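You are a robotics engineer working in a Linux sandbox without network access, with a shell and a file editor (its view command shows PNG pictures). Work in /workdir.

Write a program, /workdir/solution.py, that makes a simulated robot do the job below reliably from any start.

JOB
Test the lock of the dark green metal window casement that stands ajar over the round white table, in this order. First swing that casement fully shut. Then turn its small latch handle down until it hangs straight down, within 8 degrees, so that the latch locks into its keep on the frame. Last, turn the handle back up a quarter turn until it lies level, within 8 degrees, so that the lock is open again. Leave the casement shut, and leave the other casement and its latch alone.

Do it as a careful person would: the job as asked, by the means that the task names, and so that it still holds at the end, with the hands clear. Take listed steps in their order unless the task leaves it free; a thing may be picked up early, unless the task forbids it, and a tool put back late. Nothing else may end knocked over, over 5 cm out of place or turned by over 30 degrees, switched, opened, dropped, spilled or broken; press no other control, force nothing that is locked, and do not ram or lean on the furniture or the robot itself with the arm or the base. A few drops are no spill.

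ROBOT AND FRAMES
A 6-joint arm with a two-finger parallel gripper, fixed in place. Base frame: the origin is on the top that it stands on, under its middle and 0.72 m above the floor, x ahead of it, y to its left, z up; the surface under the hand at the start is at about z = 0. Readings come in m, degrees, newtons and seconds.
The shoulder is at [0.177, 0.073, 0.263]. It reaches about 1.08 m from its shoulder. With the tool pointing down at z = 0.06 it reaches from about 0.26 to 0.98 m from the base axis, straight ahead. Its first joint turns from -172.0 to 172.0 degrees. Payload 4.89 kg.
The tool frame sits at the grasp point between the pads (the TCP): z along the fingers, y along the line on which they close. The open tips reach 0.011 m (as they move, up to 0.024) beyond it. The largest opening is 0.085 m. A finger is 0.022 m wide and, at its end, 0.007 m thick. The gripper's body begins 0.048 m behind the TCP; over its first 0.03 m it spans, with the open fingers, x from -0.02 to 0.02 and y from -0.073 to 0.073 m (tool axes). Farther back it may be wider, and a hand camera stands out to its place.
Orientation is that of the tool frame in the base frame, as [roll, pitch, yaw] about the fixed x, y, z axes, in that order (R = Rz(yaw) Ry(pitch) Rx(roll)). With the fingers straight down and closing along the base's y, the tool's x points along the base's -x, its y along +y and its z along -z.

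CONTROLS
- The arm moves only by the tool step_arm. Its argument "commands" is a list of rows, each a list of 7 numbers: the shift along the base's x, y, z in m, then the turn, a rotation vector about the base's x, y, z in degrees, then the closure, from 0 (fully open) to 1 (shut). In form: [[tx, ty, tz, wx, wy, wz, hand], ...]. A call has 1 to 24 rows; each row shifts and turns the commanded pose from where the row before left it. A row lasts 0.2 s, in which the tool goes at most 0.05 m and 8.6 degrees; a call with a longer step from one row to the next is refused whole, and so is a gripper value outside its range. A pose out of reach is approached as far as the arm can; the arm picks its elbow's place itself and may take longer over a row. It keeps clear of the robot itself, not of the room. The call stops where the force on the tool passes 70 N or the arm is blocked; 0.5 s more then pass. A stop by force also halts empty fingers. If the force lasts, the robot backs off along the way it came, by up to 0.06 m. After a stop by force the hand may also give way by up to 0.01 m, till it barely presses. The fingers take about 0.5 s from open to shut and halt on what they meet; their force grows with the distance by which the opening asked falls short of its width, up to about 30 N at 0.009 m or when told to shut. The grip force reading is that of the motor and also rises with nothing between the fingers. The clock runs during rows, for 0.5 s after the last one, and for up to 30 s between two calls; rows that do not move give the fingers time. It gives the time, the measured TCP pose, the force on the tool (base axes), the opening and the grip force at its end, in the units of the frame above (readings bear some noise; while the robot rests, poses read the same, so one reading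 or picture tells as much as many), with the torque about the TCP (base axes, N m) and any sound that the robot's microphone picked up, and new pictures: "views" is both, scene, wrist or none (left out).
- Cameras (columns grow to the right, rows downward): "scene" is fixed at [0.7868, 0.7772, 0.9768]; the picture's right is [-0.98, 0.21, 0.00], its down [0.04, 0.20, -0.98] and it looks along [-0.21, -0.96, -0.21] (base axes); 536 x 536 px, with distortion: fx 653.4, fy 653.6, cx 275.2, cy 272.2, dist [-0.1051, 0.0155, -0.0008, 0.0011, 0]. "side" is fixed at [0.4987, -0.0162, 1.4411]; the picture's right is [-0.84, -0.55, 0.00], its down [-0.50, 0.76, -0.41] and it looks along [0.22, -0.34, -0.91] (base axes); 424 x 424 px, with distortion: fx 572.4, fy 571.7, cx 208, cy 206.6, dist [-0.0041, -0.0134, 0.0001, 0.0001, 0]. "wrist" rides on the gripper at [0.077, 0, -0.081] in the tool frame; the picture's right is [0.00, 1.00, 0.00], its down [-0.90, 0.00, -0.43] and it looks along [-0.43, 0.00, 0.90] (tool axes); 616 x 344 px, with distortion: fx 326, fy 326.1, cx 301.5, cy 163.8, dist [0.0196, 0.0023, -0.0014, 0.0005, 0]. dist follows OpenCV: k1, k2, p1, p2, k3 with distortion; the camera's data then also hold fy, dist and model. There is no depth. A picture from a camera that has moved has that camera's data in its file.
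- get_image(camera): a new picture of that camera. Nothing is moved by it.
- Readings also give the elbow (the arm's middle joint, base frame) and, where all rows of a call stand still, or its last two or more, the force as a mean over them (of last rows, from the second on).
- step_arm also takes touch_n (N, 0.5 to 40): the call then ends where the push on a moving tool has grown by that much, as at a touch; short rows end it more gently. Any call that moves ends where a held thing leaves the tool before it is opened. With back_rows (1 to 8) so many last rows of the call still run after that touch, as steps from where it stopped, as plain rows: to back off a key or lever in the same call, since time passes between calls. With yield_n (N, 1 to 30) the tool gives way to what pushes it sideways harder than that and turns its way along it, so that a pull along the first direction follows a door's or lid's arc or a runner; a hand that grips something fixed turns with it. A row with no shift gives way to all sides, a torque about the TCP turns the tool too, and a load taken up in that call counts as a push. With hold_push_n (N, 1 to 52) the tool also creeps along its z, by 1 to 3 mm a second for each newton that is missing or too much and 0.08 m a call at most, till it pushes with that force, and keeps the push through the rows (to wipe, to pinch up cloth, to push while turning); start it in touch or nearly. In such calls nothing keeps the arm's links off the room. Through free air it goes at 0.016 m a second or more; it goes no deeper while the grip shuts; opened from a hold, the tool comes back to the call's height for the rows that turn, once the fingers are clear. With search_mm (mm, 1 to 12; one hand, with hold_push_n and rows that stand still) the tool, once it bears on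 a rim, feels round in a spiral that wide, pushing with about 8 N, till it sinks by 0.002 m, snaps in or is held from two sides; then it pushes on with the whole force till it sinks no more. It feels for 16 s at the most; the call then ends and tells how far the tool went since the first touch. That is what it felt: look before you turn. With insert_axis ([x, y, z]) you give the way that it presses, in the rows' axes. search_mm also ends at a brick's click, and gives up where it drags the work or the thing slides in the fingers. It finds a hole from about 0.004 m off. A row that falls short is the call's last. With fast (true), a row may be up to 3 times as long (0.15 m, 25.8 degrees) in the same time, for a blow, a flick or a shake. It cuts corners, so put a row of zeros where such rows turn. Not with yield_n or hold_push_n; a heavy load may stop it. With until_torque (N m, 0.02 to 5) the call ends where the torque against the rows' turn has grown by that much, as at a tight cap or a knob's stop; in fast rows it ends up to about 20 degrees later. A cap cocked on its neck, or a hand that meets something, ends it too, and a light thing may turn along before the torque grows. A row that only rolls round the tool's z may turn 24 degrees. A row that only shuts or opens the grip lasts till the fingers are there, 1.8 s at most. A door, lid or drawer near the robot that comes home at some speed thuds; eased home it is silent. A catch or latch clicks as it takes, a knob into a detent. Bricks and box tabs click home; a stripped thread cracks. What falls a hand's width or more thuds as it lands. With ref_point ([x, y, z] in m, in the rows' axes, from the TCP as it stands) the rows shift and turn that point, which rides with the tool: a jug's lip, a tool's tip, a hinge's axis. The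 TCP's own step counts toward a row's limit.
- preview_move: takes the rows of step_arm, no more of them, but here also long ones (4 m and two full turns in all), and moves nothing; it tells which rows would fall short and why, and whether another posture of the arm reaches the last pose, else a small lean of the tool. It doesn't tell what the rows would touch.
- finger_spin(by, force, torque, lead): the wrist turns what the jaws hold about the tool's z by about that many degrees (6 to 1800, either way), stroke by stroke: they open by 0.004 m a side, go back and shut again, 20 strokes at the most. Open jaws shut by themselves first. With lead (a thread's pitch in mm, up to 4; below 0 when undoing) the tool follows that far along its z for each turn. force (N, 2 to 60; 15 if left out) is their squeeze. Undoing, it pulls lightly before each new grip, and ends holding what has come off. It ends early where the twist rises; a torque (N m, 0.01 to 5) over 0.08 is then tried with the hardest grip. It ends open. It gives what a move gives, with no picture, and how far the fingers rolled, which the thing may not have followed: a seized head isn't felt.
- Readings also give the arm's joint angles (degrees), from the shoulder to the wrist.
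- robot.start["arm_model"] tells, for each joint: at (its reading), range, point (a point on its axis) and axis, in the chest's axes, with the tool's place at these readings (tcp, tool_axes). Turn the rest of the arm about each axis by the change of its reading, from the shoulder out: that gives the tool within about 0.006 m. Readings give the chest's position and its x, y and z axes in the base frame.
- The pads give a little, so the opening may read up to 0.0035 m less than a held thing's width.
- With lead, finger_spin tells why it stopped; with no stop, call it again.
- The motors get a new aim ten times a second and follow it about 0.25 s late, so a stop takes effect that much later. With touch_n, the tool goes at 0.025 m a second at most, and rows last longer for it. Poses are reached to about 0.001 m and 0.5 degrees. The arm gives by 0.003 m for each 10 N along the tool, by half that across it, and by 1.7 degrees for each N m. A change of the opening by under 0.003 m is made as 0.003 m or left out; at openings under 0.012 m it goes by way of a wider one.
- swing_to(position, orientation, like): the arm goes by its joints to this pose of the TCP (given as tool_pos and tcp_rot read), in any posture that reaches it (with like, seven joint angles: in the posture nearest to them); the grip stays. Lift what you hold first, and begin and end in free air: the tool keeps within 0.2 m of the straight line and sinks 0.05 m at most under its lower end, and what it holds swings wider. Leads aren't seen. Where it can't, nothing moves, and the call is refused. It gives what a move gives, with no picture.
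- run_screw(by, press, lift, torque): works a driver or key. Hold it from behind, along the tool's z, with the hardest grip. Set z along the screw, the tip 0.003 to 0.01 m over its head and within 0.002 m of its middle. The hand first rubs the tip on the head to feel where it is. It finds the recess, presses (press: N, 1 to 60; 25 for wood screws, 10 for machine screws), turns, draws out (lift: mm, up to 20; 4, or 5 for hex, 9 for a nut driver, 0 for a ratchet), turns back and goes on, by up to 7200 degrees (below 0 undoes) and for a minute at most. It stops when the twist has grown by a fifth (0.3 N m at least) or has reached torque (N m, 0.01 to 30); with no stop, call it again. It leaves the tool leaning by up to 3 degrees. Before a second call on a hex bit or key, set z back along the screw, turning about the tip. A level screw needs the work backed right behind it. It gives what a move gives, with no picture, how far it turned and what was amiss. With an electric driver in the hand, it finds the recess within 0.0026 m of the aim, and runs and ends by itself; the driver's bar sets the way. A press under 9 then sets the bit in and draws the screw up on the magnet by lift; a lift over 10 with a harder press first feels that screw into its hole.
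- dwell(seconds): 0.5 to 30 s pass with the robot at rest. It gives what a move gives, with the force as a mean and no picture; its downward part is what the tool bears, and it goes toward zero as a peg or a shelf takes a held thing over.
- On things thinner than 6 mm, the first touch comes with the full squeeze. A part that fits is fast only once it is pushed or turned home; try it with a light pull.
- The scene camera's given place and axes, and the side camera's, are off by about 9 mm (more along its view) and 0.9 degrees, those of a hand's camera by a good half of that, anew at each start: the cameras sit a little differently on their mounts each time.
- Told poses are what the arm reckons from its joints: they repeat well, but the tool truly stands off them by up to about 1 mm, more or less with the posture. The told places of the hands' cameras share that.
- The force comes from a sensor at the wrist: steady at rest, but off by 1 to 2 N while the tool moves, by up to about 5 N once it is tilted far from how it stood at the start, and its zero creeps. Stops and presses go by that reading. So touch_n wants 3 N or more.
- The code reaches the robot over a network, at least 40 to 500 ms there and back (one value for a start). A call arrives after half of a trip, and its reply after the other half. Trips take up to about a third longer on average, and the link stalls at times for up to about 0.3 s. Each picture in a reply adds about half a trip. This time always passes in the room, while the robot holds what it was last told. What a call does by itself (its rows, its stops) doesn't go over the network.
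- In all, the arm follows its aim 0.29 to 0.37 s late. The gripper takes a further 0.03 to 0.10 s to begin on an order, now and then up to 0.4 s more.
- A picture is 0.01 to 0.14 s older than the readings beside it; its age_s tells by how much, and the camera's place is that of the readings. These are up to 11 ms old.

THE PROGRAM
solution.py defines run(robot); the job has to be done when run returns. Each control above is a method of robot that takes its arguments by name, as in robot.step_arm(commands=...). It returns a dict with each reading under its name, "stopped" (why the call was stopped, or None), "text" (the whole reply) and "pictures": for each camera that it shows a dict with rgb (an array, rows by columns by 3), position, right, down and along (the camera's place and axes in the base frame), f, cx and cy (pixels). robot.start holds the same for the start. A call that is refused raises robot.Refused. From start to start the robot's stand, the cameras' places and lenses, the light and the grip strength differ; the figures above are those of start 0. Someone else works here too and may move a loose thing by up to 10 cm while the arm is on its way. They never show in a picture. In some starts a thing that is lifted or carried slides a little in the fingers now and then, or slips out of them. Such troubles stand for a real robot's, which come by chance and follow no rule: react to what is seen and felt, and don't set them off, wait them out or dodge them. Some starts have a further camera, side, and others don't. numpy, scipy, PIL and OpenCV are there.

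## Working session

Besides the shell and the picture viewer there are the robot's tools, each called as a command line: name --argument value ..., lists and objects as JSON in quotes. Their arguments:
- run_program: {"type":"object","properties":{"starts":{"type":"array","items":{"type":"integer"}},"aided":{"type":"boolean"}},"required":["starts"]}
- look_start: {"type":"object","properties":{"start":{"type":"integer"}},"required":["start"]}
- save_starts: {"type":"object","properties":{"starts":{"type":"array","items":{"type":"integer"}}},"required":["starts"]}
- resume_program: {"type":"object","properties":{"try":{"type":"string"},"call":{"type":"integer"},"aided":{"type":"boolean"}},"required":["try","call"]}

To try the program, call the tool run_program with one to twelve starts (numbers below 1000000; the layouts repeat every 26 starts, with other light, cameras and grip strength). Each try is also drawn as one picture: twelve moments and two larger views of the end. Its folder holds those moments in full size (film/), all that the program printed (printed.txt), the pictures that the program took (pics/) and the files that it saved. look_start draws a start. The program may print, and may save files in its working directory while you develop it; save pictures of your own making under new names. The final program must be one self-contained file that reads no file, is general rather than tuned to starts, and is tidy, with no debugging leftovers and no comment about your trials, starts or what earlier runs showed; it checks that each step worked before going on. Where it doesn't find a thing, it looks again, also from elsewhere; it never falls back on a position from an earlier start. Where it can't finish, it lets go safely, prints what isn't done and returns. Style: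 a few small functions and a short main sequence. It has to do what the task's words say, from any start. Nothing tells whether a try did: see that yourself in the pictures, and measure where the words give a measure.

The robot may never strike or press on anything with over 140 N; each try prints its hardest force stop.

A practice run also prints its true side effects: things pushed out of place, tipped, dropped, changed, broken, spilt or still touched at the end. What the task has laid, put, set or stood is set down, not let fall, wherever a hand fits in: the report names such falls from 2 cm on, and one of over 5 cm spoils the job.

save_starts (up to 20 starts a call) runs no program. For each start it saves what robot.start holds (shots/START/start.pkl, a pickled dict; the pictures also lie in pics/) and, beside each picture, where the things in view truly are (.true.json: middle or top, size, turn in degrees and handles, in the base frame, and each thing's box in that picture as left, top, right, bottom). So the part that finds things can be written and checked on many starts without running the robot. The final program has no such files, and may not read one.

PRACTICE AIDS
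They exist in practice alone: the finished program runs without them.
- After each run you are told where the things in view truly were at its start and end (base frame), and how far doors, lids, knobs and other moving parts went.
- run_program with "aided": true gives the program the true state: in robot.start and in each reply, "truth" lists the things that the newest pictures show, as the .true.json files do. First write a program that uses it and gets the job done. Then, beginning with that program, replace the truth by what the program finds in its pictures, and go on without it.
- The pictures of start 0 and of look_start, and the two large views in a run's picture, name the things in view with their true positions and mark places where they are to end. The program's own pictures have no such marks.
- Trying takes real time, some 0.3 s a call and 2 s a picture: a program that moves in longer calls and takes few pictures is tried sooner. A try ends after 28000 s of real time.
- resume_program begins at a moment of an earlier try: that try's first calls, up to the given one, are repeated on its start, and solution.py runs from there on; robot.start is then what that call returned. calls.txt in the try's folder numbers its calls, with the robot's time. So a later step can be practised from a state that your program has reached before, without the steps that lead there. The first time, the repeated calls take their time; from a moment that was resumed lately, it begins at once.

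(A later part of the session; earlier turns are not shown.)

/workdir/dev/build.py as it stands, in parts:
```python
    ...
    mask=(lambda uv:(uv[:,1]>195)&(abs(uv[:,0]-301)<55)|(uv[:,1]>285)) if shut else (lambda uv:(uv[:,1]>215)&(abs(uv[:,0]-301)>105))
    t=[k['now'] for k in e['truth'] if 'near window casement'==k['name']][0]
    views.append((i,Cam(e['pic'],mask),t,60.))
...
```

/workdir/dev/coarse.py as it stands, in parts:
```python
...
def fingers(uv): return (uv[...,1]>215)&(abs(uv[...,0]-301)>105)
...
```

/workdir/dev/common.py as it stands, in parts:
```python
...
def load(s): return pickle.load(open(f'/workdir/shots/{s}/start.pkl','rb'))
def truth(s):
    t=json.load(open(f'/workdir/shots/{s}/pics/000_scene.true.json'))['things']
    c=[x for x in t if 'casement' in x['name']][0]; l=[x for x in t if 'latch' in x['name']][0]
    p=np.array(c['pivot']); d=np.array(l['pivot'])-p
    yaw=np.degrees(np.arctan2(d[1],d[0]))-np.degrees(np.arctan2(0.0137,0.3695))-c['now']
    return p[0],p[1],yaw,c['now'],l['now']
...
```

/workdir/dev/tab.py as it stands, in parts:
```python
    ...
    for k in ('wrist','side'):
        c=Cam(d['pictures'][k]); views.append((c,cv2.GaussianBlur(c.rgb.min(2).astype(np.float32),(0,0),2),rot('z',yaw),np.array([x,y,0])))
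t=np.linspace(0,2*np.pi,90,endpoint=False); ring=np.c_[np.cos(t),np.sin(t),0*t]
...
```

```bash
cd /workdir; sed -e "s/\[\"joints allow a turn about the tool's z of\"\]//; s/near window //g" runs/006_start2/printed.txt | cut -c1-200 | grep -v '^goto' | sed -n '5,80p'
```

```text
  err [-0.2558  0.0242 -0.2985] [ 0.0983 -0.0179 -0.2405] q [29.6, 20.6, 0.0, 79.1, 189.7, 130.0, 90.1] F [-1.1, -0.5, 1.6] [-0.04, 0.26, -0.01] gap 0.0 t 23.7
  err [ 0.6869 -0.019  -0.2   ] [ 0.0984 -0.0178 -0.1404] q [25.4, 23.5, 0.0, 75.1, 188.6, 125.7, 90.1] F [-1.4, 0.4, 1.1] [-0.05, 0.18, -0.11] gap 0.0 t 25.1
stopped stopped in row 23: the force on the tool changed by as much as was asked; the commanded pose now lies on the row's line, as far along as the tool got
  err [-7.3778  5.129   0.6   ] [-0.0861  0.0508  1.2596] q [21.1, 45.6, 0.0, 39.2, 174.8, 141.0, 89.9] F [-2.3, 0.7, 2.0] [0.0, 0.23, 0.1] gap 0.0 t 31.9
time: 31.9
tool_pos: [0.8693, 0.2538, 0.6956]
tcp_rot: [90.0, 0.1, 60.1]
wrist_force: [-2.3, 0.7, 2.0]
wrist_torque: [0.0, 0.23, 0.1]
finger_gap: 0.0
gripper_force: 31.9
joint angles: [21.1, 45.6, 0.0, 39.2, 174.8, 141.0, 89.9]
elbow: [0.3411, 0.1161, 0.56]
joints allow a turn about the tool's z of: [80.0, -260.0]
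chest position: [-0.0, -0.0001, 0.263]
chest axes: [[1.0, -0.0001, 0.0], [0.0001, 1.0, 0.0], [0.0, 0.0, 1.0]]
stopped in row 23: the force on the tool changed by as much as was asked; the commanded pose now lies on the row's line, as far along as the tool got
pushed [('casement', -0.0), ('latch', 60.0), ('far window latch', 0.0)] F [-1.1299  2.1221  2.    ] T [0.1627 0.1625 0.1   ] 31.9 [] ["joints allow a turn about the tool's z of", 'stopped in row 23']
  err [ 0.9374 -0.2222 -0.5   ] [-0.0867  0.0499  0.0596] q [27.4, 42.9, 0.0, 44.1, 177.1, 147.3, 89.9] F [-1.0, -0.6, 1.7] [0.04, 0.25, 0.08] gap 0.0 t 33.9
after [('casement', -0.0), ('latch', 60.0)] F [-1.1312  0.2836  1.7   ] T [0.2052 0.1483 0.08  ] 32.5 [] 
  err [-0.9674 -0.0506  0.2001] [-0.1157 -0.4966  0.0591] q [23.7, 33.9, 0.0, 72.0, 196.6, 138.1, 89.5] F [-1.1, 0.1, 1.7] [0.02, 0.29, -0.03] gap 0.0851 t 36.1
  err [ 0.8815 -0.3471  0.6116] [-0.0815  0.2445 -0.2949] q [24.1, 29.5, 0.0, 58.0, 141.5, 140.3, 61.5] F [-0.5, -0.8, 0.5] [0.0, 0.07, 0.07] gap 0.0851 t 39.5
  err [-0.6252  0.4988 -0.3726] [-0.037   0.1435 -0.0195] q [21.9, 30.9, 0.0, 81.0, 211.1, 129.0, 144.9] F [0.2, -0.1, 2.3] [0.03, 0.34, -0.09] gap 0.0851 t 43.8
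  err [-0.0973 -0.6768 -0.3309] [ 0.0486 -0.1101 -0.0858] q [22.7, 32.2, 0.0, 74.0, 187.3, 142.9, 126.9] F [-0.7, 0.0, 1.3] [0.0, 0.21, -0.01] gap 0.0429 t 45.8
pre [('casement', -0.0), ('latch', 60.0)] F [-0.4946  0.4953  1.3   ] T [ 0.1486  0.1484 -0.01  ] 0.1 [] 
  err [0.7683 0.233  0.1243] [ 0.0486 -0.1102 -0.0858] q [17.9, 37.3, 0.0, 66.7, 185.8, 138.1, 125.8] F [-1.0, -0.4, 1.5] [0.02, 0.22, 0.05] gap 0.0429 t 49.6
in [('casement', -0.0), ('latch', 60.0)] F [-0.9896  0.425   1.5   ] T [0.1698 0.1413 0.05  ] 0.1 [] 
gripped [('casement', 0.0), ('latch', 61.5)] F [-1.5554  0.2839  4.3   ] T [ 0.3253 -0.0002 -0.29  ] 39.5 [] ['mean force', "joints allow a turn about the tool's z of"]
gap 0.0104
  err [-1.3153 -0.0561  1.4469] [-0.1534  0.0813 -0.0862] q [18.2, 41.6, 0.0, 64.9, 196.2, 137.6, 139.0] F [-2.8, -2.6, 7.6] [0.25, 0.13, -0.11] gap 0.0104 t 53.5
turn40 [('casement', 0.0), ('latch', 42.1)] F [-3.8183  0.1441  7.6   ] T [ 0.2686 -0.085  -0.11  ] 40.0 [] 
  err [-0.8821 -0.4401  0.805 ] [ 0.0939 -0.2646  0.0359] q [19.0, 48.1, 0.0, 58.2, 204.3, 138.8, 152.5] F [-6.6, -3.2, 8.0] [0.29, 0.16, 0.21] gap 0.0107 t 56.1
turn20 [('casement', -0.0), ('latch', 21.7), ('far window latch', 0.0)] F [-6.9279  2.4091  8.    ] T [ 0.3181 -0.0921  0.21  ] 40.5 [] 
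  err [-0.9315 -0.2991  0.1899] [ 0.2127 -0.3195  0.1222] q [19.5, 52.0, 0.0, 52.8, 206.8, 140.1, 159.2] F [-8.5, -3.5, 9.2] [0.46, 0.19, -0.01] gap 0.0107 t 57.9
turn10 [('casement', -0.0), ('latch', 11.3), ('far window latch', 0.0)] F [-8.4828  3.5415  9.2   ] T [ 0.4595 -0.1912 -0.01  ] 39.9 [] 
  err [-0.8802 -0.3548  0.3156] [ 0.1449 -0.1872 -0.2816] q [20.0, 55.3, 0.0, 47.7, 207.8, 141.5, 163.4] F [-10.8, -5.4, 9.1] [0.43, -0.03, 0.01] gap 0.0107 t 59.4
turn3 [('casement', -0.0), ('latch', 4.3), ('far window latch', 0.0)] F [-11.4524   3.8265   9.1   ] T [ 0.2826 -0.3255  0.01  ] 40.0 [] 
  err [-1.1185 -0.2962  0.0493] [ 0.0167 -0.157  -0.0297] q [20.1, 56.4, 0.0, 45.8, 208.2, 141.8, 165.3] F [-14.6, -6.4, 6.9] [0.57, -0.13, -0.03] gap 0.0107 t 60.8
turn0 [('casement', -0.0), ('latch', 1.3), ('far window latch', 0.0)] F [-14.8451   5.8088   6.9   ] T [ 0.3108 -0.4952 -0.03  ] 40.3 [] 
  err [-1.2455 -0.7252 -0.0497] [-0.1309  0.2054  0.2147] q [20.1, 56.9, 0.0, 44.9, 208.3, 141.8, 166.6] F [-18.8, -9.4, 5.9] [0.43, -0.03, 0.07] gap 0.0107 t 62.0
turn-2 [('casement', -0.0), ('latch', -0.0), ('far window latch', 0.0)] F [-19.9357   6.6609   5.9   ] T [ 0.2826 -0.3255  0.07  ] 39.8 [] 
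released [('casement', 0.0), ('latch', 0.1), ('far window latch', 0.0)] F [-1.6267 -0.4938  1.7   ] T [0.1981 0.1837 0.15  ] 0.0 [] ['mean force', "joints allow a turn about the tool's z of"]
  err [ 6.3331  2.3023 -3.861 ] [-0.8413  0.792  -0.0415] q [24.7, 53.6, 0.0, 53.1, 214.2, 146.1, 162.2] F [-0.7, -1.5, 1.3] [-0.02, 0.24, 0.16] gap 0.0433 t 66.1
back [('casement', 0.0), ('latch', 0.1), ('far window latch', 0.0)] F [-1.556  -0.5646  1.3   ] T [0.1557 0.1837 0.16  ] 0.0 [] 
  err [-0.103   0.5244 -0.3718] [-0.2492  0.0385  0.1073] q [19.8, 30.7, 0.0, 86.3, 215.6, 121.8, 146.0] F [0.0, -0.7, 1.5] [-0.02, 0.23, -0.01] gap 0.0851 t 68.5
((0.36, 0.03, 0.58), 0.22, 20, 15, 60) [('casement', 0.0), ('latch', 0.1)] F [-0.4953 -0.4946  1.5   ] T [ 0.1486  0.1767 -0.01  ] 0.0 [] 
  err [ 0.2803 -0.039   0.    ] [-0.0991 -0.1009 -0.0404] q [12.7, 21.5, 0.0, 95.6, 207.2, 102.1, 89.9] F [-0.7, -0.4, 2.5] [-0.04, 0.36, -0.04] gap 0.0847 t 71.9
((0.36, 0.03, 0.58), 0.22, 20, 0, 0) [('casement', 0.0), ('latch', 0.1)] F [-0.7777  0.2127  2.5   ] T [ 0.2265  0.2827 -0.04  ] 0.1 [] 
  err [ 0.0336 -0.6377  0.2001] [ 0.2153  0.2316 -0.0402] q [25.8, 36.0, 0.0, 72.5, 198.0, 140.3, 90.5] F [-0.8, -1.0, 2.2] [0.05, 0.32, 0.1] gap 0.0847 t 74.5
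((0.36, 0.03, 0.58), 0.22, -5, 0, 0) [('casement', 0.0), ('latch', 0.1)] F [-1.2729 -0.1405  2.2   ] T [0.2618 0.1907 0.1   ] 0.1 [] 
  err [-0.2669  0.7023  0.5391] [ 0.0493 -0.049  -0.1344] q [24.8, 52.8, 0.0, 54.2, 215.0, 146.5, 162.8] F [0.1, -0.9, 1.9] [0.04, 0.3, 0.02] gap 0.0429 t 78.5
pre [('casement', 0.0), ('latch', 0.1), ('far window latch', 0.0)] F [-0.5662 -0.7067  1.9   ] T [0.2405 0.1837 0.02  ] 0.0 [] 
  err [-0.0647 -0.5495 -0.2507] [-0.     -0.     -0.1404] q [20.1, 56.6, 0.0, 45.4, 208.1, 142.0, 165.1] F [-0.7, -0.8, 1.3] [-0.02, 0.24, 0.06] gap 0.0429 t 82.2
in [('casement', 0.0), ('latch', 0.1), ('far window latch', 0.0)] F [-1.0607 -0.07    1.3   ] T [0.1557 0.1837 0.06  ] 0.1 [] 
gripped [('casement', 0.0), ('latch', 1.6), ('far window latch', 0.0)] F [-4.4543  0.6395  1.5   ] T [0.0566 0.0707 0.06  ] 40.0 [] ['mean force', "joints allow a turn about the tool's z of"]
gap 0.0104
  err [-0.4315 -0.1991 -0.1101] [ 0.416  -0.4078  0.1334] q [19.5, 52.1, 0.0, 52.7, 206.9, 140.1, 159.3] F [-5.9, -3.6, 2.5] [0.08, -0.16, 0.0] gap 0.0107 t 85.6
turn10 [('casement', -0.0), ('latch', 11.3), ('far window latch', 0.0)] F [-6.7164  1.6311  2.5   ] T [-0.0567 -0.1697  0.    ] 39.7 [] 
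  err [-0.7786 -0.4275  0.6792] [-0.2618 -0.0264 -0.0877] q [18.5, 44.8, 0.0, 62.1, 200.8, 138.0, 145.5] F [-4.7, -4.6, 3.1] [0.26, -0.16, -0.02] gap 0.0107 t 88.0
turn30 [('casement', -0.0), ('latch', 31.8)] F [-6.576   0.0754  3.1   ] T [ 0.0705 -0.297  -0.02  ] 39.6 [] 
  err [-0.2855 -0.2137  0.9243] [ 0.1928  0.107  -0.2378] q [17.9, 37.1, 0.0, 66.7, 185.4, 138.1, 126.1] F [-7.3, -4.6, 2.5] [0.17, -0.24, 0.08] gap 0.0107 t 91.1
turn60 [('casement', -0.0), ('latch', 61.6)] F [-8.4132  1.9151  2.5   ] T [-0.0497 -0.2899  0.08  ] 39.6 [] 
  err [ 0.2302 -0.0914  0.6217] [ 0.3766 -0.0777 -0.0648] q [18.0, 34.7, 0.0, 64.6, 173.3, 139.9, 112.7] F [-4.2, -2.1, 6.1] [0.41, -0.08, -0.26] gap 0.0107 t 93.5
turn80 [('casement', -0.0), ('latch', 81.3)] F [-4.4537  1.4881  6.1   ] T [ 0.2331 -0.3466 -0.26  ] 40.0 [] 
  err [ 0.1061 -0.0149  1.3895] [-0.0896 -0.0331 -0.0579] q [18.3, 34.6, 0.0, 62.8, 169.0, 141.3, 107.4] F [-1.6, -2.8, 7.5] [0.39, -0.19, -0.25] gap 0.0107 t 95.1
turn87 [('casement', 0.0), ('latch', 88.7)] F [-3.1119 -0.8463  7.5   ] T [ 0.1411 -0.4102 -0.25  ] 39.8 [] 
  err [ 0.0237  0.0027 -0.5396] [ 0.7873 -0.7938  0.0576] q [18.3, 34.5, 0.0, 62.4, 167.8, 141.4, 106.3] F [-1.2, -2.8, 7.8] [0.71, -0.61, -0.17] gap 0.0107 t 96.5
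turn90 [('casement', 0.0), ('latch', 90.0)] F [-2.8292 -1.1294  7.8   ] T [ 0.0701 -0.9334 -0.17  ] 39.6 [] 
  err [ 0.3731  0.0521 -2.4578] [-0.2978  0.1508 -0.1446] q [18.5, 34.7, 0.0, 61.6, 165.9, 142.2, 104.1] F [-4.4, -3.8, 0.1] [0.72, -0.61, -0.17] gap 0.0126 t 97.7
turn92 [('casement', 0.0), ('latch', 90.0)] F [-5.798   0.4284  0.1   ] T [ 0.0771 -0.9405 -0.17  ] 39.8 [] 
released [('casement', 0.0), ('latch', 90.0)] F [-0.212   0.2123  1.2   ] T [ 0.1344  0.1201 -0.06  ] 0.1 [] ['mean force', "joints allow a turn about the tool's z of"]
  err [ 0.6928  0.916  -0.0934] [-1.217   1.5776  0.2496] q [23.4, 29.6, 0.0, 67.1, 163.5, 146.4, 107.6] F [-0.6, -1.1, 1.2] [0.05, 0.15, 0.12] gap 0.0433 t 101.3
back [('casement', 0.0), ('latch', 90.0)] F [-1.2023 -0.3527  1.2   ] T [0.1415 0.0706 0.12  ] 0.2 [] 
  err [-0.503   0.1244  0.5282] [ 0.0509  0.2894 -0.1593] q [19.9, 30.6, 0.0, 86.2, 215.0, 122.3, 146.4] F [0.2, -0.5, 2.0] [0.0, 0.29, -0.04] gap 0.0851 t 104.5
((0.36, 0.03, 0.58), 0.22, 20, 15, 60) [('casement', 0.0), ('latch', 90.0)] F [-0.2125 -0.4948  2.    ] T [ 0.2052  0.2049 -0.04  ] 0.1 [] 
  err [ 0.7804 -0.439  -0.5   ] [ 0.0012 -0.1     0.2595] q [12.5, 21.5, 0.0, 95.7, 207.4, 101.7, 89.9] F [0.2, 0.2, 1.8] [-0.05, 0.25, -0.11] gap 0.0851 t 107.8
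```

View /workdir/runs/006_start2/film.png

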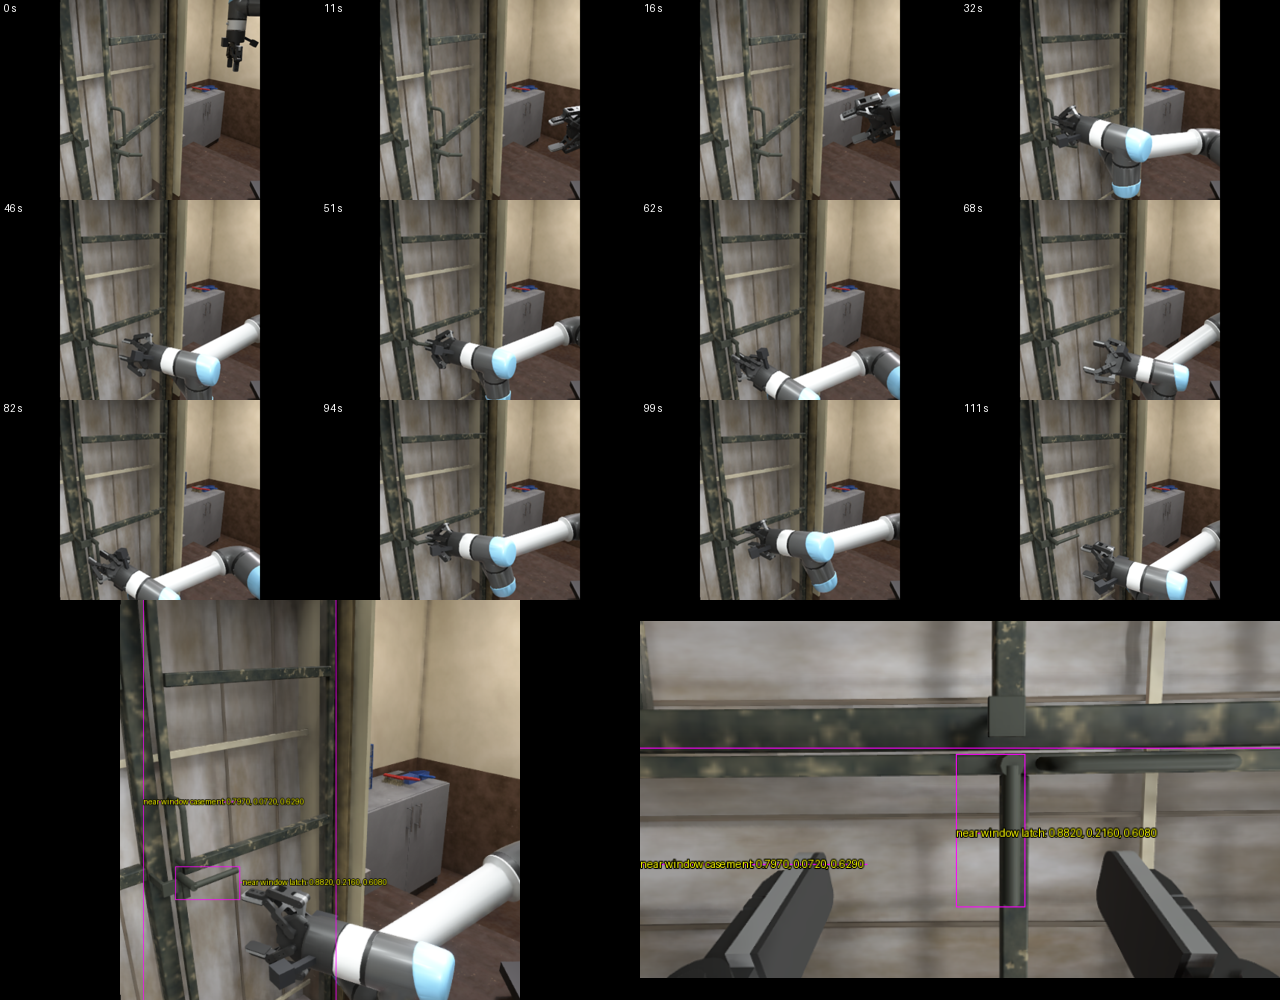

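```bash
cd /workdir; cat > solution.py <<'EOF'
"""Shut the ajar window casement, lock its latch and unlock it again.

The window's frame of reference has its origin on the casement's hinge line, level with
the table top: x along the wall towards the free edge, y into the room, z up.
Lengths are in metres, angles in degrees.
"""
import cv2
import numpy as np
from scipy.ndimage import map_coordinates
from scipy.spatial.transform import Rotation


class Failed(Exception):
    """A step could not be done."""


def rot(axis, angle):
    return Rotation.from_euler(axis, angle, degrees=True).as_matrix()


def unit(v):
    return v / (np.linalg.norm(v, axis=-1, keepdims=True) + 1e-12)


def dot(a, b):
    return (a * b).sum(-1, keepdims=True)


# ---------------------------------------------------------------- shape of the window

def box(x0, x1, y0, y1, z0, z1):
    """A prism, given as the corners of one end and then those of the other."""
    return np.array([[x, y, z] for z in (z0, z1) for x, y in ((x0, y0), (x1, y0), (x1, y1), (x0, y1))])


def rod(a, b, radius):
    """A round prism from a to b."""
    along = unit(np.subtract(b, a))
    side = unit(np.cross(along, [1, 0, 0]))
    turns = np.radians(np.arange(0, 360, 22.5))[:, None]
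    ring = radius * (np.cos(turns) * side + np.sin(turns) * np.cross(along, side))
    return np.vstack([a + ring, b + ring])


TABLE, TABLE_RADIUS = np.array([0.367, 0.490, 0.0]), 0.403
PULL, PULL_RADIUS = np.array([0.3704, 0.028, 0.695]), 0.005
PIVOT = np.array([0.3704, 0.0355, 0.610])
LEVER_LENGTH, LEVER_RADIUS = 0.085, 0.0055
FRAME_BARS = [box(0.3815, 0.4154, -0.0614, -0.0344, 0.0, 1.25),
              box(0.41, 0.79, -0.0605, -0.0361, 0.2928, 0.3168),
              box(0.41, 0.79, -0.0605, -0.0361, 0.6082, 0.6317),
              box(0.41, 0.79, -0.0605, -0.0361, 0.9190, 0.9423)]
CASEMENT_BARS = [box(0.3624, 0.3784, -0.0222, -0.0134, 0.0, 1.25),
                 box(0.0, 0.3616, -0.0227, -0.0078, 0.6100, 0.6298),
                 box(0.0, 0.3616, -0.0227, -0.0078, 0.9207, 0.9398)]
FRAME = FRAME_BARS + [box(0.3884, 0.4144, 0.0124, 0.0171, 0.5980, 0.6219),
                      box(0.4114, 0.4144, -0.0344, 0.0124, 0.6000, 0.6200)]
CASEMENT = CASEMENT_BARS + [rod(PULL - [0, 0, 0.045], PULL + [0, 0, 0.045], PULL_RADIUS)] + [
    rod(PULL + [0, -0.042, z], PULL + [0, -0.01, z], PULL_RADIUS) for z in (-0.055, 0.055)]
LATCH = [rod([0, -0.049, 0], [0, 0.0042, 0], 0.0069),
         box(0.0, 0.0327, -0.0312, -0.0254, -0.0057, 0.0057),
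         rod([0, 0, 0], [0, 0, -LEVER_LENGTH], LEVER_RADIUS)]

# An estimate is one vector: the hinge's place, the wall's heading, how far the casement is ajar,
# the lever's angle (0 hanging, 90 level) and how the wrist camera sits off its told mount.
HINGE, HEADING, AJAR, LEVER, MOUNT = slice(0, 3), 3, 4, 5, slice(6, 12)
FIRST_DOUBT = np.array([0.03, 0.03, 0.03, 5, 10, 30, 0.005, 0.005, 0.005, 0.5, 0.5, 0.5])
LATER_DOUBT = np.array([0.0005, 0.0005, 0.0005, 0.05, 10, 30, 0, 0, 0, 0, 0, 0])


def placed(state):
    """The window's prisms in the base frame; the lever comes last."""
    wall, leaf = rot("z", state[HEADING]), rot("z", state[HEADING] + state[AJAR])
    lever = rot("y", state[LEVER])
    moving = CASEMENT + [part @ lever.T + PIVOT for part in LATCH]
    return [part @ wall.T + state[HINGE] for part in FRAME] + [part @ leaf.T + state[HINGE] for part in moving]


def faces(prism):
    """Outward normals and offsets of a prism's sides and two ends."""
    k = len(prism) // 2
    length = prism[k] - prism[0]
    normals = np.vstack([np.cross(np.roll(prism[:k], -1, 0) - prism[:k], length), -length, length])
    return normals, dot(normals, prism[[*range(k), 0, k]])[:, 0]


def outline(prism, eye):
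    """Pairs of corners that bound the prism as seen from eye."""
    k = len(prism) // 2
    normals, offsets = faces(prism)
    front = normals @ eye > offsets
    return ([(i, i + k) for i in range(k) if front[i] != front[(i - 1) % k]]
            + [(i + end * k, (i + 1) % k + end * k) for i in range(k) for end in (0, 1) if front[i] != front[k + end]])


def hits(prism, eye, rays):
    """Which rays from eye meet the prism."""
    normals, offsets = faces(prism)
    slopes = rays @ normals.T + 1e-18
    ranges = (offsets - normals @ eye) / slopes
    return np.where(slopes < 0, ranges, 0).max(1) < np.where(slopes > 0, ranges, np.inf).min(1)


# ---------------------------------------------------------------- pictures

class View:
    """A picture with its camera."""

    def __init__(self, reply, name):
        self.camera, self.on_wrist = reply["pictures"][name], name == "wrist"
        self.rgb = cv2.GaussianBlur(np.asarray(self.camera["rgb"], np.float32), (0, 0), 0.7)
        self.axes = Rotation.from_matrix(np.array([self.camera[k] for k in ("right", "down", "along")]).T)

    def pose(self, mount):
        return (self.camera["position"] + self.axes.apply(mount[:3]),
                (self.axes * Rotation.from_rotvec(mount[3:], degrees=True)).as_matrix())

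    def project(self, points, mount=np.zeros(6)):
        """The pixels of base-frame points, and whether they lie in the picture and off the open fingers."""
        cam, (eye, axes) = self.camera, self.pose(mount)
        local = (points - eye) @ axes
        x, y = np.moveaxis(local[..., :2] / np.maximum(local[..., 2:], 1e-3), -1, 0)
        k1, k2, p1, p2, k3 = cam.get("dist", np.zeros(5))
        r2 = x * x + y * y
        gain = 1 + r2 * (k1 + r2 * (k2 + r2 * k3))
        col = cam["cx"] + cam["f"] * (x * gain + 2 * p1 * x * y + p2 * (r2 + 2 * x * x))
        row = cam["cy"] + cam.get("fy", cam["f"]) * (y * gain + 2 * p2 * x * y + p1 * (r2 + 2 * y * y))
        height, width = self.rgb.shape[:2]
        seen = (local[..., 2] > 0.05) & (r2 < 1.5) & (col > 4) & (col < width - 5) & (row > 4) & (row < height - 5)
        if self.on_wrist:
            seen &= (y < 0.15) | (abs(x) < 0.31)
        return np.stack([col, row], -1), seen

    def read(self, image, pixels):
        return map_coordinates(image, [pixels[..., 1], pixels[..., 0]], order=1, mode="nearest")


# ---------------------------------------------------------------- rough search

def find_table(views):
    """The middle of the round white table, and the best share of its rim that one picture shows."""
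    turns = np.radians(np.arange(0, 360, 5))
    ring = np.c_[np.cos(turns), np.sin(turns), 0 * turns]
    middles = np.mgrid[-1.4:1.4:0.02, -1.4:1.4:0.02, 0:1].reshape(3, -1).T
    shares = []
    for view in views:
        white = view.rgb.min(2) / np.percentile(view.rgb.min(2), 98)
        inner, seen_inner = view.project(middles[:, None] + (TABLE_RADIUS - 0.02) * ring)
        outer, seen_outer = view.project(middles[:, None] + (TABLE_RADIUS + 0.02) * ring)
        inner, outer = view.read(white, inner), view.read(white, outer)
        shares.append((seen_inner & seen_outer & (inner > 0.65) & (outer < 0.65 * inner)).mean(1))
    best = np.sum(shares, 0).argmax()
    return middles[best], max(share[best] for share in shares)


def bar_maps(view, count=12):
    """For each direction in the picture, at half size: how much each place looks like a dark green bar."""
    logs = np.log(view.rgb[::2, ::2] + 8)
    cues = np.dstack([-logs[..., 2] / 0.25, (logs[..., 1] - logs[..., 0]) / 0.05])
    y, x = np.mgrid[-9:10, -9:10]
    maps = []
    for turn in np.arange(count) * np.pi / count:
        c, s, best = np.cos(turn), np.sin(turn), 0
        for half in (1, 2, 4, 6):
            kernel = np.exp(-0.5 * ((x * c + y * s) / 4.5) ** 2 - 2 * ((y * c - x * s) / half) ** 2)
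            middle = cv2.filter2D(cues, -1, kernel / kernel.sum())
            flanks = [cv2.warpAffine(middle, np.array([[1, 0, -s * d], [0, 1, c * d]]), cues.shape[1::-1],
                                     borderMode=cv2.BORDER_REPLICATE) for d in (-2.2 * half, 2.2 * half)]
            best = np.maximum(best, (middle - np.maximum(*flanks)).min(2))
        maps.append(cv2.GaussianBlur(cv2.dilate(np.minimum(best, 1), np.ones((5, 5))), (0, 0), 2) - 0.2)
    return np.array(maps)


def bar_score(view, maps, bars, hinges, headings):
    """How well the picture shows these bars, for each hinge place and heading."""
    turned, score = rot("z", headings[:, None]).transpose(0, 2, 1), 0
    for bar in bars:
        half = np.ptp(bar, axis=0) / 2
        half[half < half.max()] = 0
        line = bar.mean(0) + np.outer(np.linspace(-1, 1, int(half.max() / 0.04) + 2), half)
        pixels, seen = view.project(hinges[:, None] + line @ turned)
        seen, steps = seen[:, 1:] & seen[:, :-1], np.diff(pixels, axis=1)
        col, row = np.where(seen[..., None], (pixels[:, 1:] + pixels[:, :-1]) / 4, 0).astype(int).transpose(2, 0, 1)
        turn = np.rint(np.arctan2(steps[..., 1], steps[..., 0]) * len(maps) / np.pi).astype(int) % len(maps)
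        score += np.where(seen, maps[turn, row, col] * np.linalg.norm(steps, axis=2), 0).sum(1) / view.camera["f"]
    return score


def find_window(views, table, keep=1500):
    """The likeliest pose of the window beside the table, and its lead over any pose that faces another way."""
    poses = np.mgrid[-0.06:0.061:0.012, -0.06:0.061:0.012, 0:1, -180:180:1.5].reshape(4, -1).T
    hinges, headings = table + poses[:, :3] - rot("z", poses[:, 3:]) @ TABLE, poses[:, 3]
    robot_in_room = dot(rot("z", poses[:, 3:])[:, :, 1], hinges)[:, 0] < -0.15
    hinges, headings = hinges[robot_in_room], headings[robot_in_room]
    maps = [bar_maps(view) for view in views]

    def score(bars, ajar):
        return sum(bar_score(view, m, bars, hinges, headings + ajar) for view, m in zip(views, maps))

    angles = np.arange(0, 51, 2.5)
    scores = score(FRAME_BARS, 0) + np.array([score(CASEMENT_BARS, ajar) for ajar in angles])
    angle, best = np.unravel_index(scores.argmax(), scores.shape)
    others = abs((headings - headings[best] + 180) % 360 - 180) > 15
    state = np.r_[hinges[best], headings[best], angles[angle], 45, np.zeros(6)]
    return state, scores.max() - scores[:, others].max()


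# ---------------------------------------------------------------- fine fit

def edge_samples(view, state):
    """Points of the window's outline with open background beside them: their part, the corners
    that they lie between, their share of the way, their pixels and outward normals."""
    parts, (eye, _) = placed(state), view.pose(state[MOUNT])
    corners, rows, first = np.vstack(parts), [], 0
    for index, part in enumerate(parts):
        for a, b in outline(part, eye):
            count = round(np.linalg.norm(part[b] - part[a]) / (0.008 if index < len(parts) - 1 else 0.003))
            rows += [(index, first + a, first + b, (i + 0.5) / count) for i in range(count)]
        first += len(part)
    (index, a, b), share = np.array(rows)[:, :3].astype(int).T, np.array(rows)[:, 3:]
    along = corners[b] - corners[a]
    points = corners[a] + share * along
    rays = unit(points - eye)
    outward = unit(np.cross(rays, along))
    outward *= np.sign(dot(outward, eye - np.array([part.mean(0) for part in parts])[index]))
    pixels, ok = view.project(points, state[MOUNT])
    normals = unit(view.project(points + 1e-4 * along, state[MOUNT])[0] - pixels) @ [[0, 1], [-1, 0]]
    normals *= np.sign(dot(normals, view.project(points + 1e-4 * outward, state[MOUNT])[0] - pixels))
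    for part in parts:
        for gap in (0.7, 3):
            ok[ok] = ~hits(part, eye, rays[ok] + outward[ok] * gap / view.camera["f"])
    return [column[ok] for column in (index, a, b, share, pixels, normals)]


def edge_offsets(view, pixels, normals, reach):
    """How far out along each normal the picture steps from dark to light, and how clearly (0 to 1)."""
    out, aside = np.arange(-reach - 1.5, reach + 1.6, 0.5), np.arange(-2, 3)
    spots = (pixels[:, None, None] + out[:, None, None] * normals[:, None, None]
             + aside[:, None] * (normals @ [[0, 1], [-1, 0]])[:, None, None])
    profiles = view.read(view.rgb[..., 2], spots).mean(2)
    rises = (profiles[:, 4:] - profiles[:, :-4]) / (profiles.mean(1, keepdims=True) + 10)
    out = out[2:-2]
    peak = (rises * np.exp(-0.5 * (out / reach) ** 2))[:, 1:-1].argmax(1) + 1
    before, top, after = (rises[np.arange(len(peak)), peak + k] for k in (-1, 0, 1))
    offsets = out[peak] + np.clip(0.25 * (before - after) / np.minimum(before - 2 * top + after, -1e-6), -0.5, 0.5)
    return offsets, np.clip((top - 0.04) / 0.12, 0, 1) * (abs(offsets) < reach)


def support(views, state, first_part=0, reach=2):
    """For each outline point from that part on, how clearly the pictures show an edge there."""
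    found = []
    for view in views:
        index, _, _, _, pixels, normals = edge_samples(view, state)
        found.append(edge_offsets(view, pixels, normals, reach)[1][index >= first_part])
    return np.concatenate(found)


def scanned(views, state, entry, values, first_part):
    """The estimate with that value of one entry which the pictures bear out best."""
    trials = [np.where(np.arange(len(state)) == entry, value, state) for value in values]
    return max(trials, key=lambda trial: (support(views, trial, first_part, reach=4) - 0.4).sum())


def refined(views, state, prior, cover, reaches):
    """Pull the estimate's outline onto the edges in the pictures; gives the estimate and its covariance."""
    nudges = 1e-5 * np.eye(len(state))
    for reach in reaches:
        shapes = [(np.vstack(placed(trial)), trial[MOUNT]) for trial in state + nudges]
        rows = []
        for view in views:
            _, a, b, share, pixels, normals = edge_samples(view, state)
            moved = [view.project(c[a] + share * (c[b] - c[a]), mount)[0] - pixels for c, mount in shapes]
            rows.append((np.hstack([dot(m, normals) / 1e-5 for m in moved]), *edge_offsets(view, pixels, normals, reach)))
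        slopes, offsets, clear = map(np.concatenate, zip(*rows))
        step, trust = np.zeros(len(state)), np.linalg.inv(cover)
        for width in np.geomspace(reach, reach / 4, 6):
            weighted = slopes.T * 0.2 * clear / (1 + ((slopes @ step - offsets) / width) ** 2)
            fitted = np.linalg.inv(weighted @ slopes + trust)
            step = fitted @ (weighted @ offsets + trust @ (prior - state))
        state = state + step
    return state, fitted
EOF
cat > dev/tc.py <<'EOF'
import sys,os,time; sys.path.insert(0,'/workdir')
from solution import *
from common import load,truth
names=sys.argv[1].split(',')
for s in sorted(map(int,os.listdir('/workdir/shots')))[eval(sys.argv[2])]:
    d=load(s); t=truth(s); t0=time.time()
    views=[View(d,k) for k in d['pictures'] if k in names]
    tab,share=find_table(views); te=tab-(rot('z',t[2])@TABLE+[t[0],t[1],0]); t1=time.time()
    st,lead=find_window(views,tab)
    e=st[[0,1,3,4]]-t[:4]
    print(s,te[:2].round(3),round(share,2),np.round(e,3),round(lead,2),'BAD' if np.hypot(*e[:2])>.06 or abs(e[2])>8 else '',round(t1-t0,1),round(time.time()-t1,1),flush=True)
EOF
cd dev; export OMP_NUM_THREADS=1; (python3 tc.py scene,wrist "slice(0,26,2)" > a.txt &  python3 tc.py scene,wrist "slice(1,26,2)" > b.txt; wait); cat a.txt b.txt
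```

```text
0 [-0.011  0.004] 0.62 [-0.006 -0.092  6.007 -7.3  ] 0.39 BAD 0.7 2.8
2 [-0.042  0.003] 0.24 [-0.007  0.012  4.46  -4.8  ] 0.19  0.5 2.8
4 [-0.027 -0.012] 0.28 [ 0.001 -0.01   1.46   0.2  ] 0.39  0.5 3.1
6 [-0.011  0.004] 0.6 [ 0.206 -0.037 18.007 10.2  ] 0.09 BAD 0.8 2.7
8 [-0.002 -0.017] 0.56 [-0.01   0.003 -2.98   0.2  ] 0.56  0.5 2.9
10 [0.015 0.008] 0.44 [ 0.005 -0.014  1.317  5.2  ] 0.27  0.6 2.9
12 [-0.011  0.004] 0.54 [-0.018  0.028  6.007 -9.8  ] 0.53  0.6 2.9
14 [0.018 0.003] 0.62 [ 0.017 -0.     4.46  -2.3  ] 0.29  0.6 3.0
16 [ 0.015 -0.012] 0.38 [-0.031 -0.034  1.317  5.2  ] 0.04  0.6 3.0
18 [-0.01   0.003] 0.57 [ 0.012  0.024 -3.137  2.7  ] 0.86  0.6 2.9
20 [-0.002  0.003] 0.49 [-0.026  0.034 -4.54   0.2  ] 0.64  0.6 2.8
22 [-0.022  0.003] 0.25 [-0.026  0.001 -1.54   0.2  ] 0.3  0.5 2.6
24 [0.018 0.003] 0.31 [ 0.046 -0.019  1.52   2.7  ] 1.04  0.5 2.5
1 [0.015 0.008] 0.57 [-0.011  0.008 -0.183 -2.3  ] 0.59  0.7 2.8
3 [ 0.009 -0.016] 0.57 [-0.016  0.026 -4.493  2.7  ] 0.81  0.5 2.9
5 [-0.002 -0.017] 0.32 [ 0.095 -0.039 10.46   5.2  ] 0.15 BAD 0.6 3.3
7 [-0.005 -0.012] 0.22 [ 0.072 -0.035 13.317 -2.3  ] 0.07 BAD 0.6 2.5
9 [0.009 0.004] 0.64 [ 0.008  0.036 -2.993  0.2  ] 0.14  0.5 3.0
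11 [0.018 0.003] 0.44 [-0.022  0.013 -1.54   0.2  ] 0.58  0.6 3.1
13 [-0.007  0.008] 0.31 [-0.015  0.01   1.46  -2.3  ] 0.39  0.5 3.0
15 [-0.01   0.003] 0.32 [ 0.013 -0.008 -0.137  0.2  ] 0.3  0.5 2.9
17 [-0.022 -0.017] 0.24 [ 0.002 -0.017 -0.04   0.2  ] 0.14  0.6 3.0
19 [-0.007 -0.012] 0.62 [-0.007  0.    -0.04   2.7  ] 0.2  0.6 3.1
21 [-0.005 -0.012] 0.26 [  0.297   0.119  35.817 -12.3  ] 0.05 BAD 0.5 2.9
23 [0.013 0.008] 0.26 [-0.023  0.039 -4.54   0.2  ] 0.04  0.4 2.5
25 [0.018 0.003] 0.51 [-0.01   0.021 -6.04   2.7  ] 0.02  0.5 2.5
```

```bash
cd /workdir; python3 - <<'EOF'
s=open('solution.py').read()
old=s[s.index('def find_window'):s.index('# ---------------------------------------------------------------- fine fit')]
new='''def find_window(views, table):
    """The likeliest pose of the window beside the table, and its lead over any pose that faces another way."""
    grid = np.mgrid[-0.06:0.061:0.012, -0.06:0.061:0.012, 0:1, -180:180:1.5].reshape(4, -1).T
    walls = rot("z", grid[:, 3:])
    hinges = table + grid[:, :3] - walls @ TABLE
    robot_in_room = dot(walls[:, :, 1], hinges)[:, 0] < -0.15
    hinges, headings, slack = hinges[robot_in_room], grid[robot_in_room, 3], grid[robot_in_room, :2]
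    maps = [bar_maps(view) for view in views]

    def score(bars, ajar):
        return sum(bar_score(view, m, bars, hinges, headings + ajar) for view, m in zip(views, maps))

    angles = np.arange(0, 51, 2.5)
    scores = np.array([score(CASEMENT_BARS, ajar) for ajar in angles]) + score(FRAME_BARS, 0) - 60 * (slack ** 2).sum(1)
    angle, best = np.unravel_index(scores.argmax(), scores.shape)
    others = abs((headings - headings[best] + 180) % 360 - 180) > 15
    return np.r_[hinges[best], headings[best], angles[angle], 45, np.zeros(6)], scores.max() - scores[:, others].max()


'''
open('solution.py','w').write(s.replace(old,new))
EOF
cd dev; export OMP_NUM_THREADS=1; (python3 tc.py scene,wrist "slice(0,66,2)" > a.txt &  python3 tc.py scene,wrist "slice(1,66,2)" > b.txt; wait); cat a.txt b.txt | sort -n
```

```text
0 [-0.011  0.004] 0.62 [ -0.01   -0.041   1.507 -12.3  ] 0.66  0.7 3.2
1 [0.015 0.008] 0.57 [-0.011  0.008 -0.183 -2.3  ] 0.58  0.7 3.2
2 [-0.042  0.003] 0.24 [-0.007  0.012  4.46  -4.8  ] 0.29  0.6 3.3
3 [ 0.009 -0.016] 0.57 [-0.016  0.026 -4.493  2.7  ] 0.89  0.7 3.3
4 [-0.027 -0.012] 0.28 [ 0.001 -0.01   1.46   0.2  ] 0.48  0.6 3.2
5 [-0.002 -0.017] 0.32 [ 0.104 -0.032  8.96   7.7  ] 0.14 BAD 0.6 3.3
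6 [-0.011  0.004] 0.6 [ 0.002 -0.005  1.507 -2.3  ] 0.03  0.7 3.3
7 [-0.005 -0.012] 0.22 [0.009 0.014 1.317 5.2  ] 0.05  0.7 3.5
8 [-0.002 -0.017] 0.56 [-0.006 -0.007 -1.48   0.2  ] 0.68  0.6 3.1
9 [0.009 0.004] 0.64 [ 0.008  0.026 -1.493  0.2  ] 0.23  0.7 3.5
10 [0.015 0.008] 0.44 [-0.015 -0.006 -1.683  5.2  ] 0.29  0.6 3.1
11 [0.018 0.003] 0.44 [-0.022  0.013 -1.54   0.2  ] 0.58  0.7 3.2
12 [-0.011  0.004] 0.54 [-0.012  0.014 -1.493  0.2  ] 0.58  0.6 2.9
13 [-0.007  0.008] 0.31 [-0.015  0.01   1.46  -2.3  ] 0.39  0.5 3.3
14 [0.018 0.003] 0.62 [-0.006  0.015 -0.04  -2.3  ] 1.19  0.6 3.0
15 [-0.01   0.003] 0.32 [ 0.013 -0.008 -0.137  0.2  ] 0.5  0.6 3.5
16 [ 0.015 -0.012] 0.38 [-0.067 -0.018 -7.683  7.7  ] 0.13 BAD 0.5 3.0
17 [-0.022 -0.017] 0.24 [-0.006 -0.003  1.46  -2.3  ] 0.18  0.6 3.4
18 [-0.01   0.003] 0.57 [ 0.013  0.016 -0.137  0.2  ] 0.9  0.5 3.0
19 [-0.007 -0.012] 0.62 [-0.007  0.    -0.04   2.7  ] 0.33  0.6 3.1
20 [-0.002  0.003] 0.49 [-0.006  0.013 -1.54   0.2  ] 0.59  0.5 3.0
21 [-0.005 -0.012] 0.26 [ 0.285  0.111 31.317 -9.8  ] 0.02 BAD 0.7 3.7
22 [-0.022  0.003] 0.25 [-0.026  0.001 -1.54   0.2  ] 0.46  0.5 3.2
23 [0.013 0.008] 0.26 [-0.019  0.016 -3.04   0.2  ] 0.16  0.9 3.4
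24 [0.018 0.003] 0.31 [ 0.03  -0.009  0.02   0.2  ] 1.07  0.6 3.0
25 [0.018 0.003] 0.51 [ 0.002  0.001 -1.54   0.2  ] 0.19  0.6 3.5
26 [-0.011  0.004] 0.57 [ 0.002 -0.017  1.507  0.2  ] 0.2  0.6 3.4
27 [-0.007  0.008] 0.33 [-0.003  0.01   1.46  -2.3  ] 0.49  0.7 3.4
28 [ 0.078 -1.117] 0.15 [  0.497  -0.197 113.96  -12.3  ] 0.01 BAD 0.6 2.9
29 [-0.011  0.004] 0.62 [0.013 0.016 0.007 0.2  ] 0.5  0.6 3.2
30 [-0.005 -0.012] 0.56 [ 0.009 -0.01   1.317  0.2  ] 0.54  0.6 3.1
31 [-0.002  0.003] 0.26 [-0.006 -0.011 -1.54   0.2  ] 0.25  0.5 3.2
32 [0.01  0.023] 0.6 [ 0.008  0.034 -1.637  0.2  ] 0.49  0.5 3.1
33 [-0.005  0.008] 0.24 [-0.039  0.016 -3.183  0.2  ] 0.19  0.5 3.0
34 [-0.002  0.003] 0.43 [ 0.057 -0.012  4.46   5.2  ] 0.2  0.5 3.1
35 [-0.011  0.004] 0.58 [ 0.014 -0.005  1.507  5.2  ] 0.12  0.6 3.0
36 [ 0.015 -0.012] 0.4 [-0.015 -0.002 -1.683  0.2  ] 0.81  0.5 3.0
37 [-0.022  0.003] 0.24 [-0.018  0.005  1.46  -2.3  ] 0.35  0.5 3.0
38 [ 0.009 -0.016] 0.62 [ 0.009 -0.016  0.007  2.7  ] 0.84  0.7 3.0
39 [0.015 0.008] 0.31 [ 0.001 -0.004 -0.183  0.2  ] 0.65  0.6 3.2
40 [-0.022 -0.017] 0.18 [ 0.01   0.012  3.02  -2.3  ] 0.12  0.6 3.2
41 [-0.01   0.003] 0.39 [-0.011  0.016 -0.137 -4.8  ] 0.92  0.6 3.1
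42 [-0.005  0.008] 0.32 [-0.007  0.008 -0.183  0.2  ] 0.58  0.6 3.3
43 [0.018 0.003] 0.56 [-0.01   0.013 -1.54   0.2  ] 0.55  0.6 3.0
44 [-0.01  -0.017] 0.54 [-0.023 -0.004 -0.137  5.2  ] 0.02  0.7 3.3
45 [ 0.015 -0.012] 0.47 [-0.019  0.008 -3.183  0.2  ] 0.37  0.6 3.1
46 [-0.022 -0.017] 0.22 [0.01  0.012 2.96  0.2  ] 0.95  0.6 3.3
47 [ 0.013 -0.012] 0.26 [-0.011 -0.012 -0.04   2.7  ] 0.4  0.6 3.0
48 [-0.002 -0.017] 0.5 [-0.014  0.007  0.02  -2.3  ] 0.5  0.6 3.0
49 [-0.025 -0.012] 0.28 [ 0.012  0.024  5.817 -2.3  ] 0.42  0.5 2.7
50 [-0.002 -0.017] 0.49 [-0.002  0.007  0.02   0.2  ] 0.45  0.5 2.7
51 [-0.002  0.003] 0.29 [-0.018  0.013 -1.54   0.2  ] 0.93  0.5 2.8
1004 [ 0.375 -1.572] 0.21 [  0.166  -1.566 -19.683 -19.8  ] 0.24 BAD 0.4 2.5
2011 [-0.011 -0.016] 0.57 [-0.036  0.016 -2.993  0.2  ] 0.32  0.6 3.3
3019 [-0.01  -0.017] 0.54 [ 0.001 -0.016 -0.137  0.2  ] 0.88  0.4 3.0
4023 [0.015 0.008] 0.26 [-0.003 -0.006 -1.683  5.2  ] 0.98  0.6 3.4
50007 [ 0.009 -0.016] 0.56 [-0.016 -0.006 -1.493 25.2  ] 0.27  0.5 3.0
61234 [ 0.015 -0.012] 0.39 [ 0.001  0.    -0.183  0.2  ] 0.5  0.6 3.3
72345 [-0.005 -0.012] 0.57 [ 0.013 -0.007  2.817  5.2  ] 0.24  0.5 3.3
83456 [-0.002  0.003] 0.43 [ 0.002 -0.007  1.52   0.2  ] 1.12  0.6 3.5
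94567 [-0.002 -0.017] 0.35 [-0.018  0.017 -1.48  -2.3  ] 0.47  0.6 3.4
105678 [-0.022 -0.017] 0.25 [ 0.006 -0.003  1.46   0.2  ] 0.91  0.5 3.4
216789 [-0.047 -0.012] 0.15 [ 0.043  0.005  7.46  -2.3  ] 0.1  0.6 3.2
327890 [0.015 0.008] 0.42 [ 0.001  0.008 -0.183  0.2  ] 0.3  0.6 3.2
438901 [0.015 0.008] 0.29 [-0.011  0.008 -0.183  0.2  ] 0.55  0.5 3.3
549012 [-0.022  0.003] 0.24 [ 0.01   0.008  2.96  -2.3  ] 0.21  0.6 3.3
```

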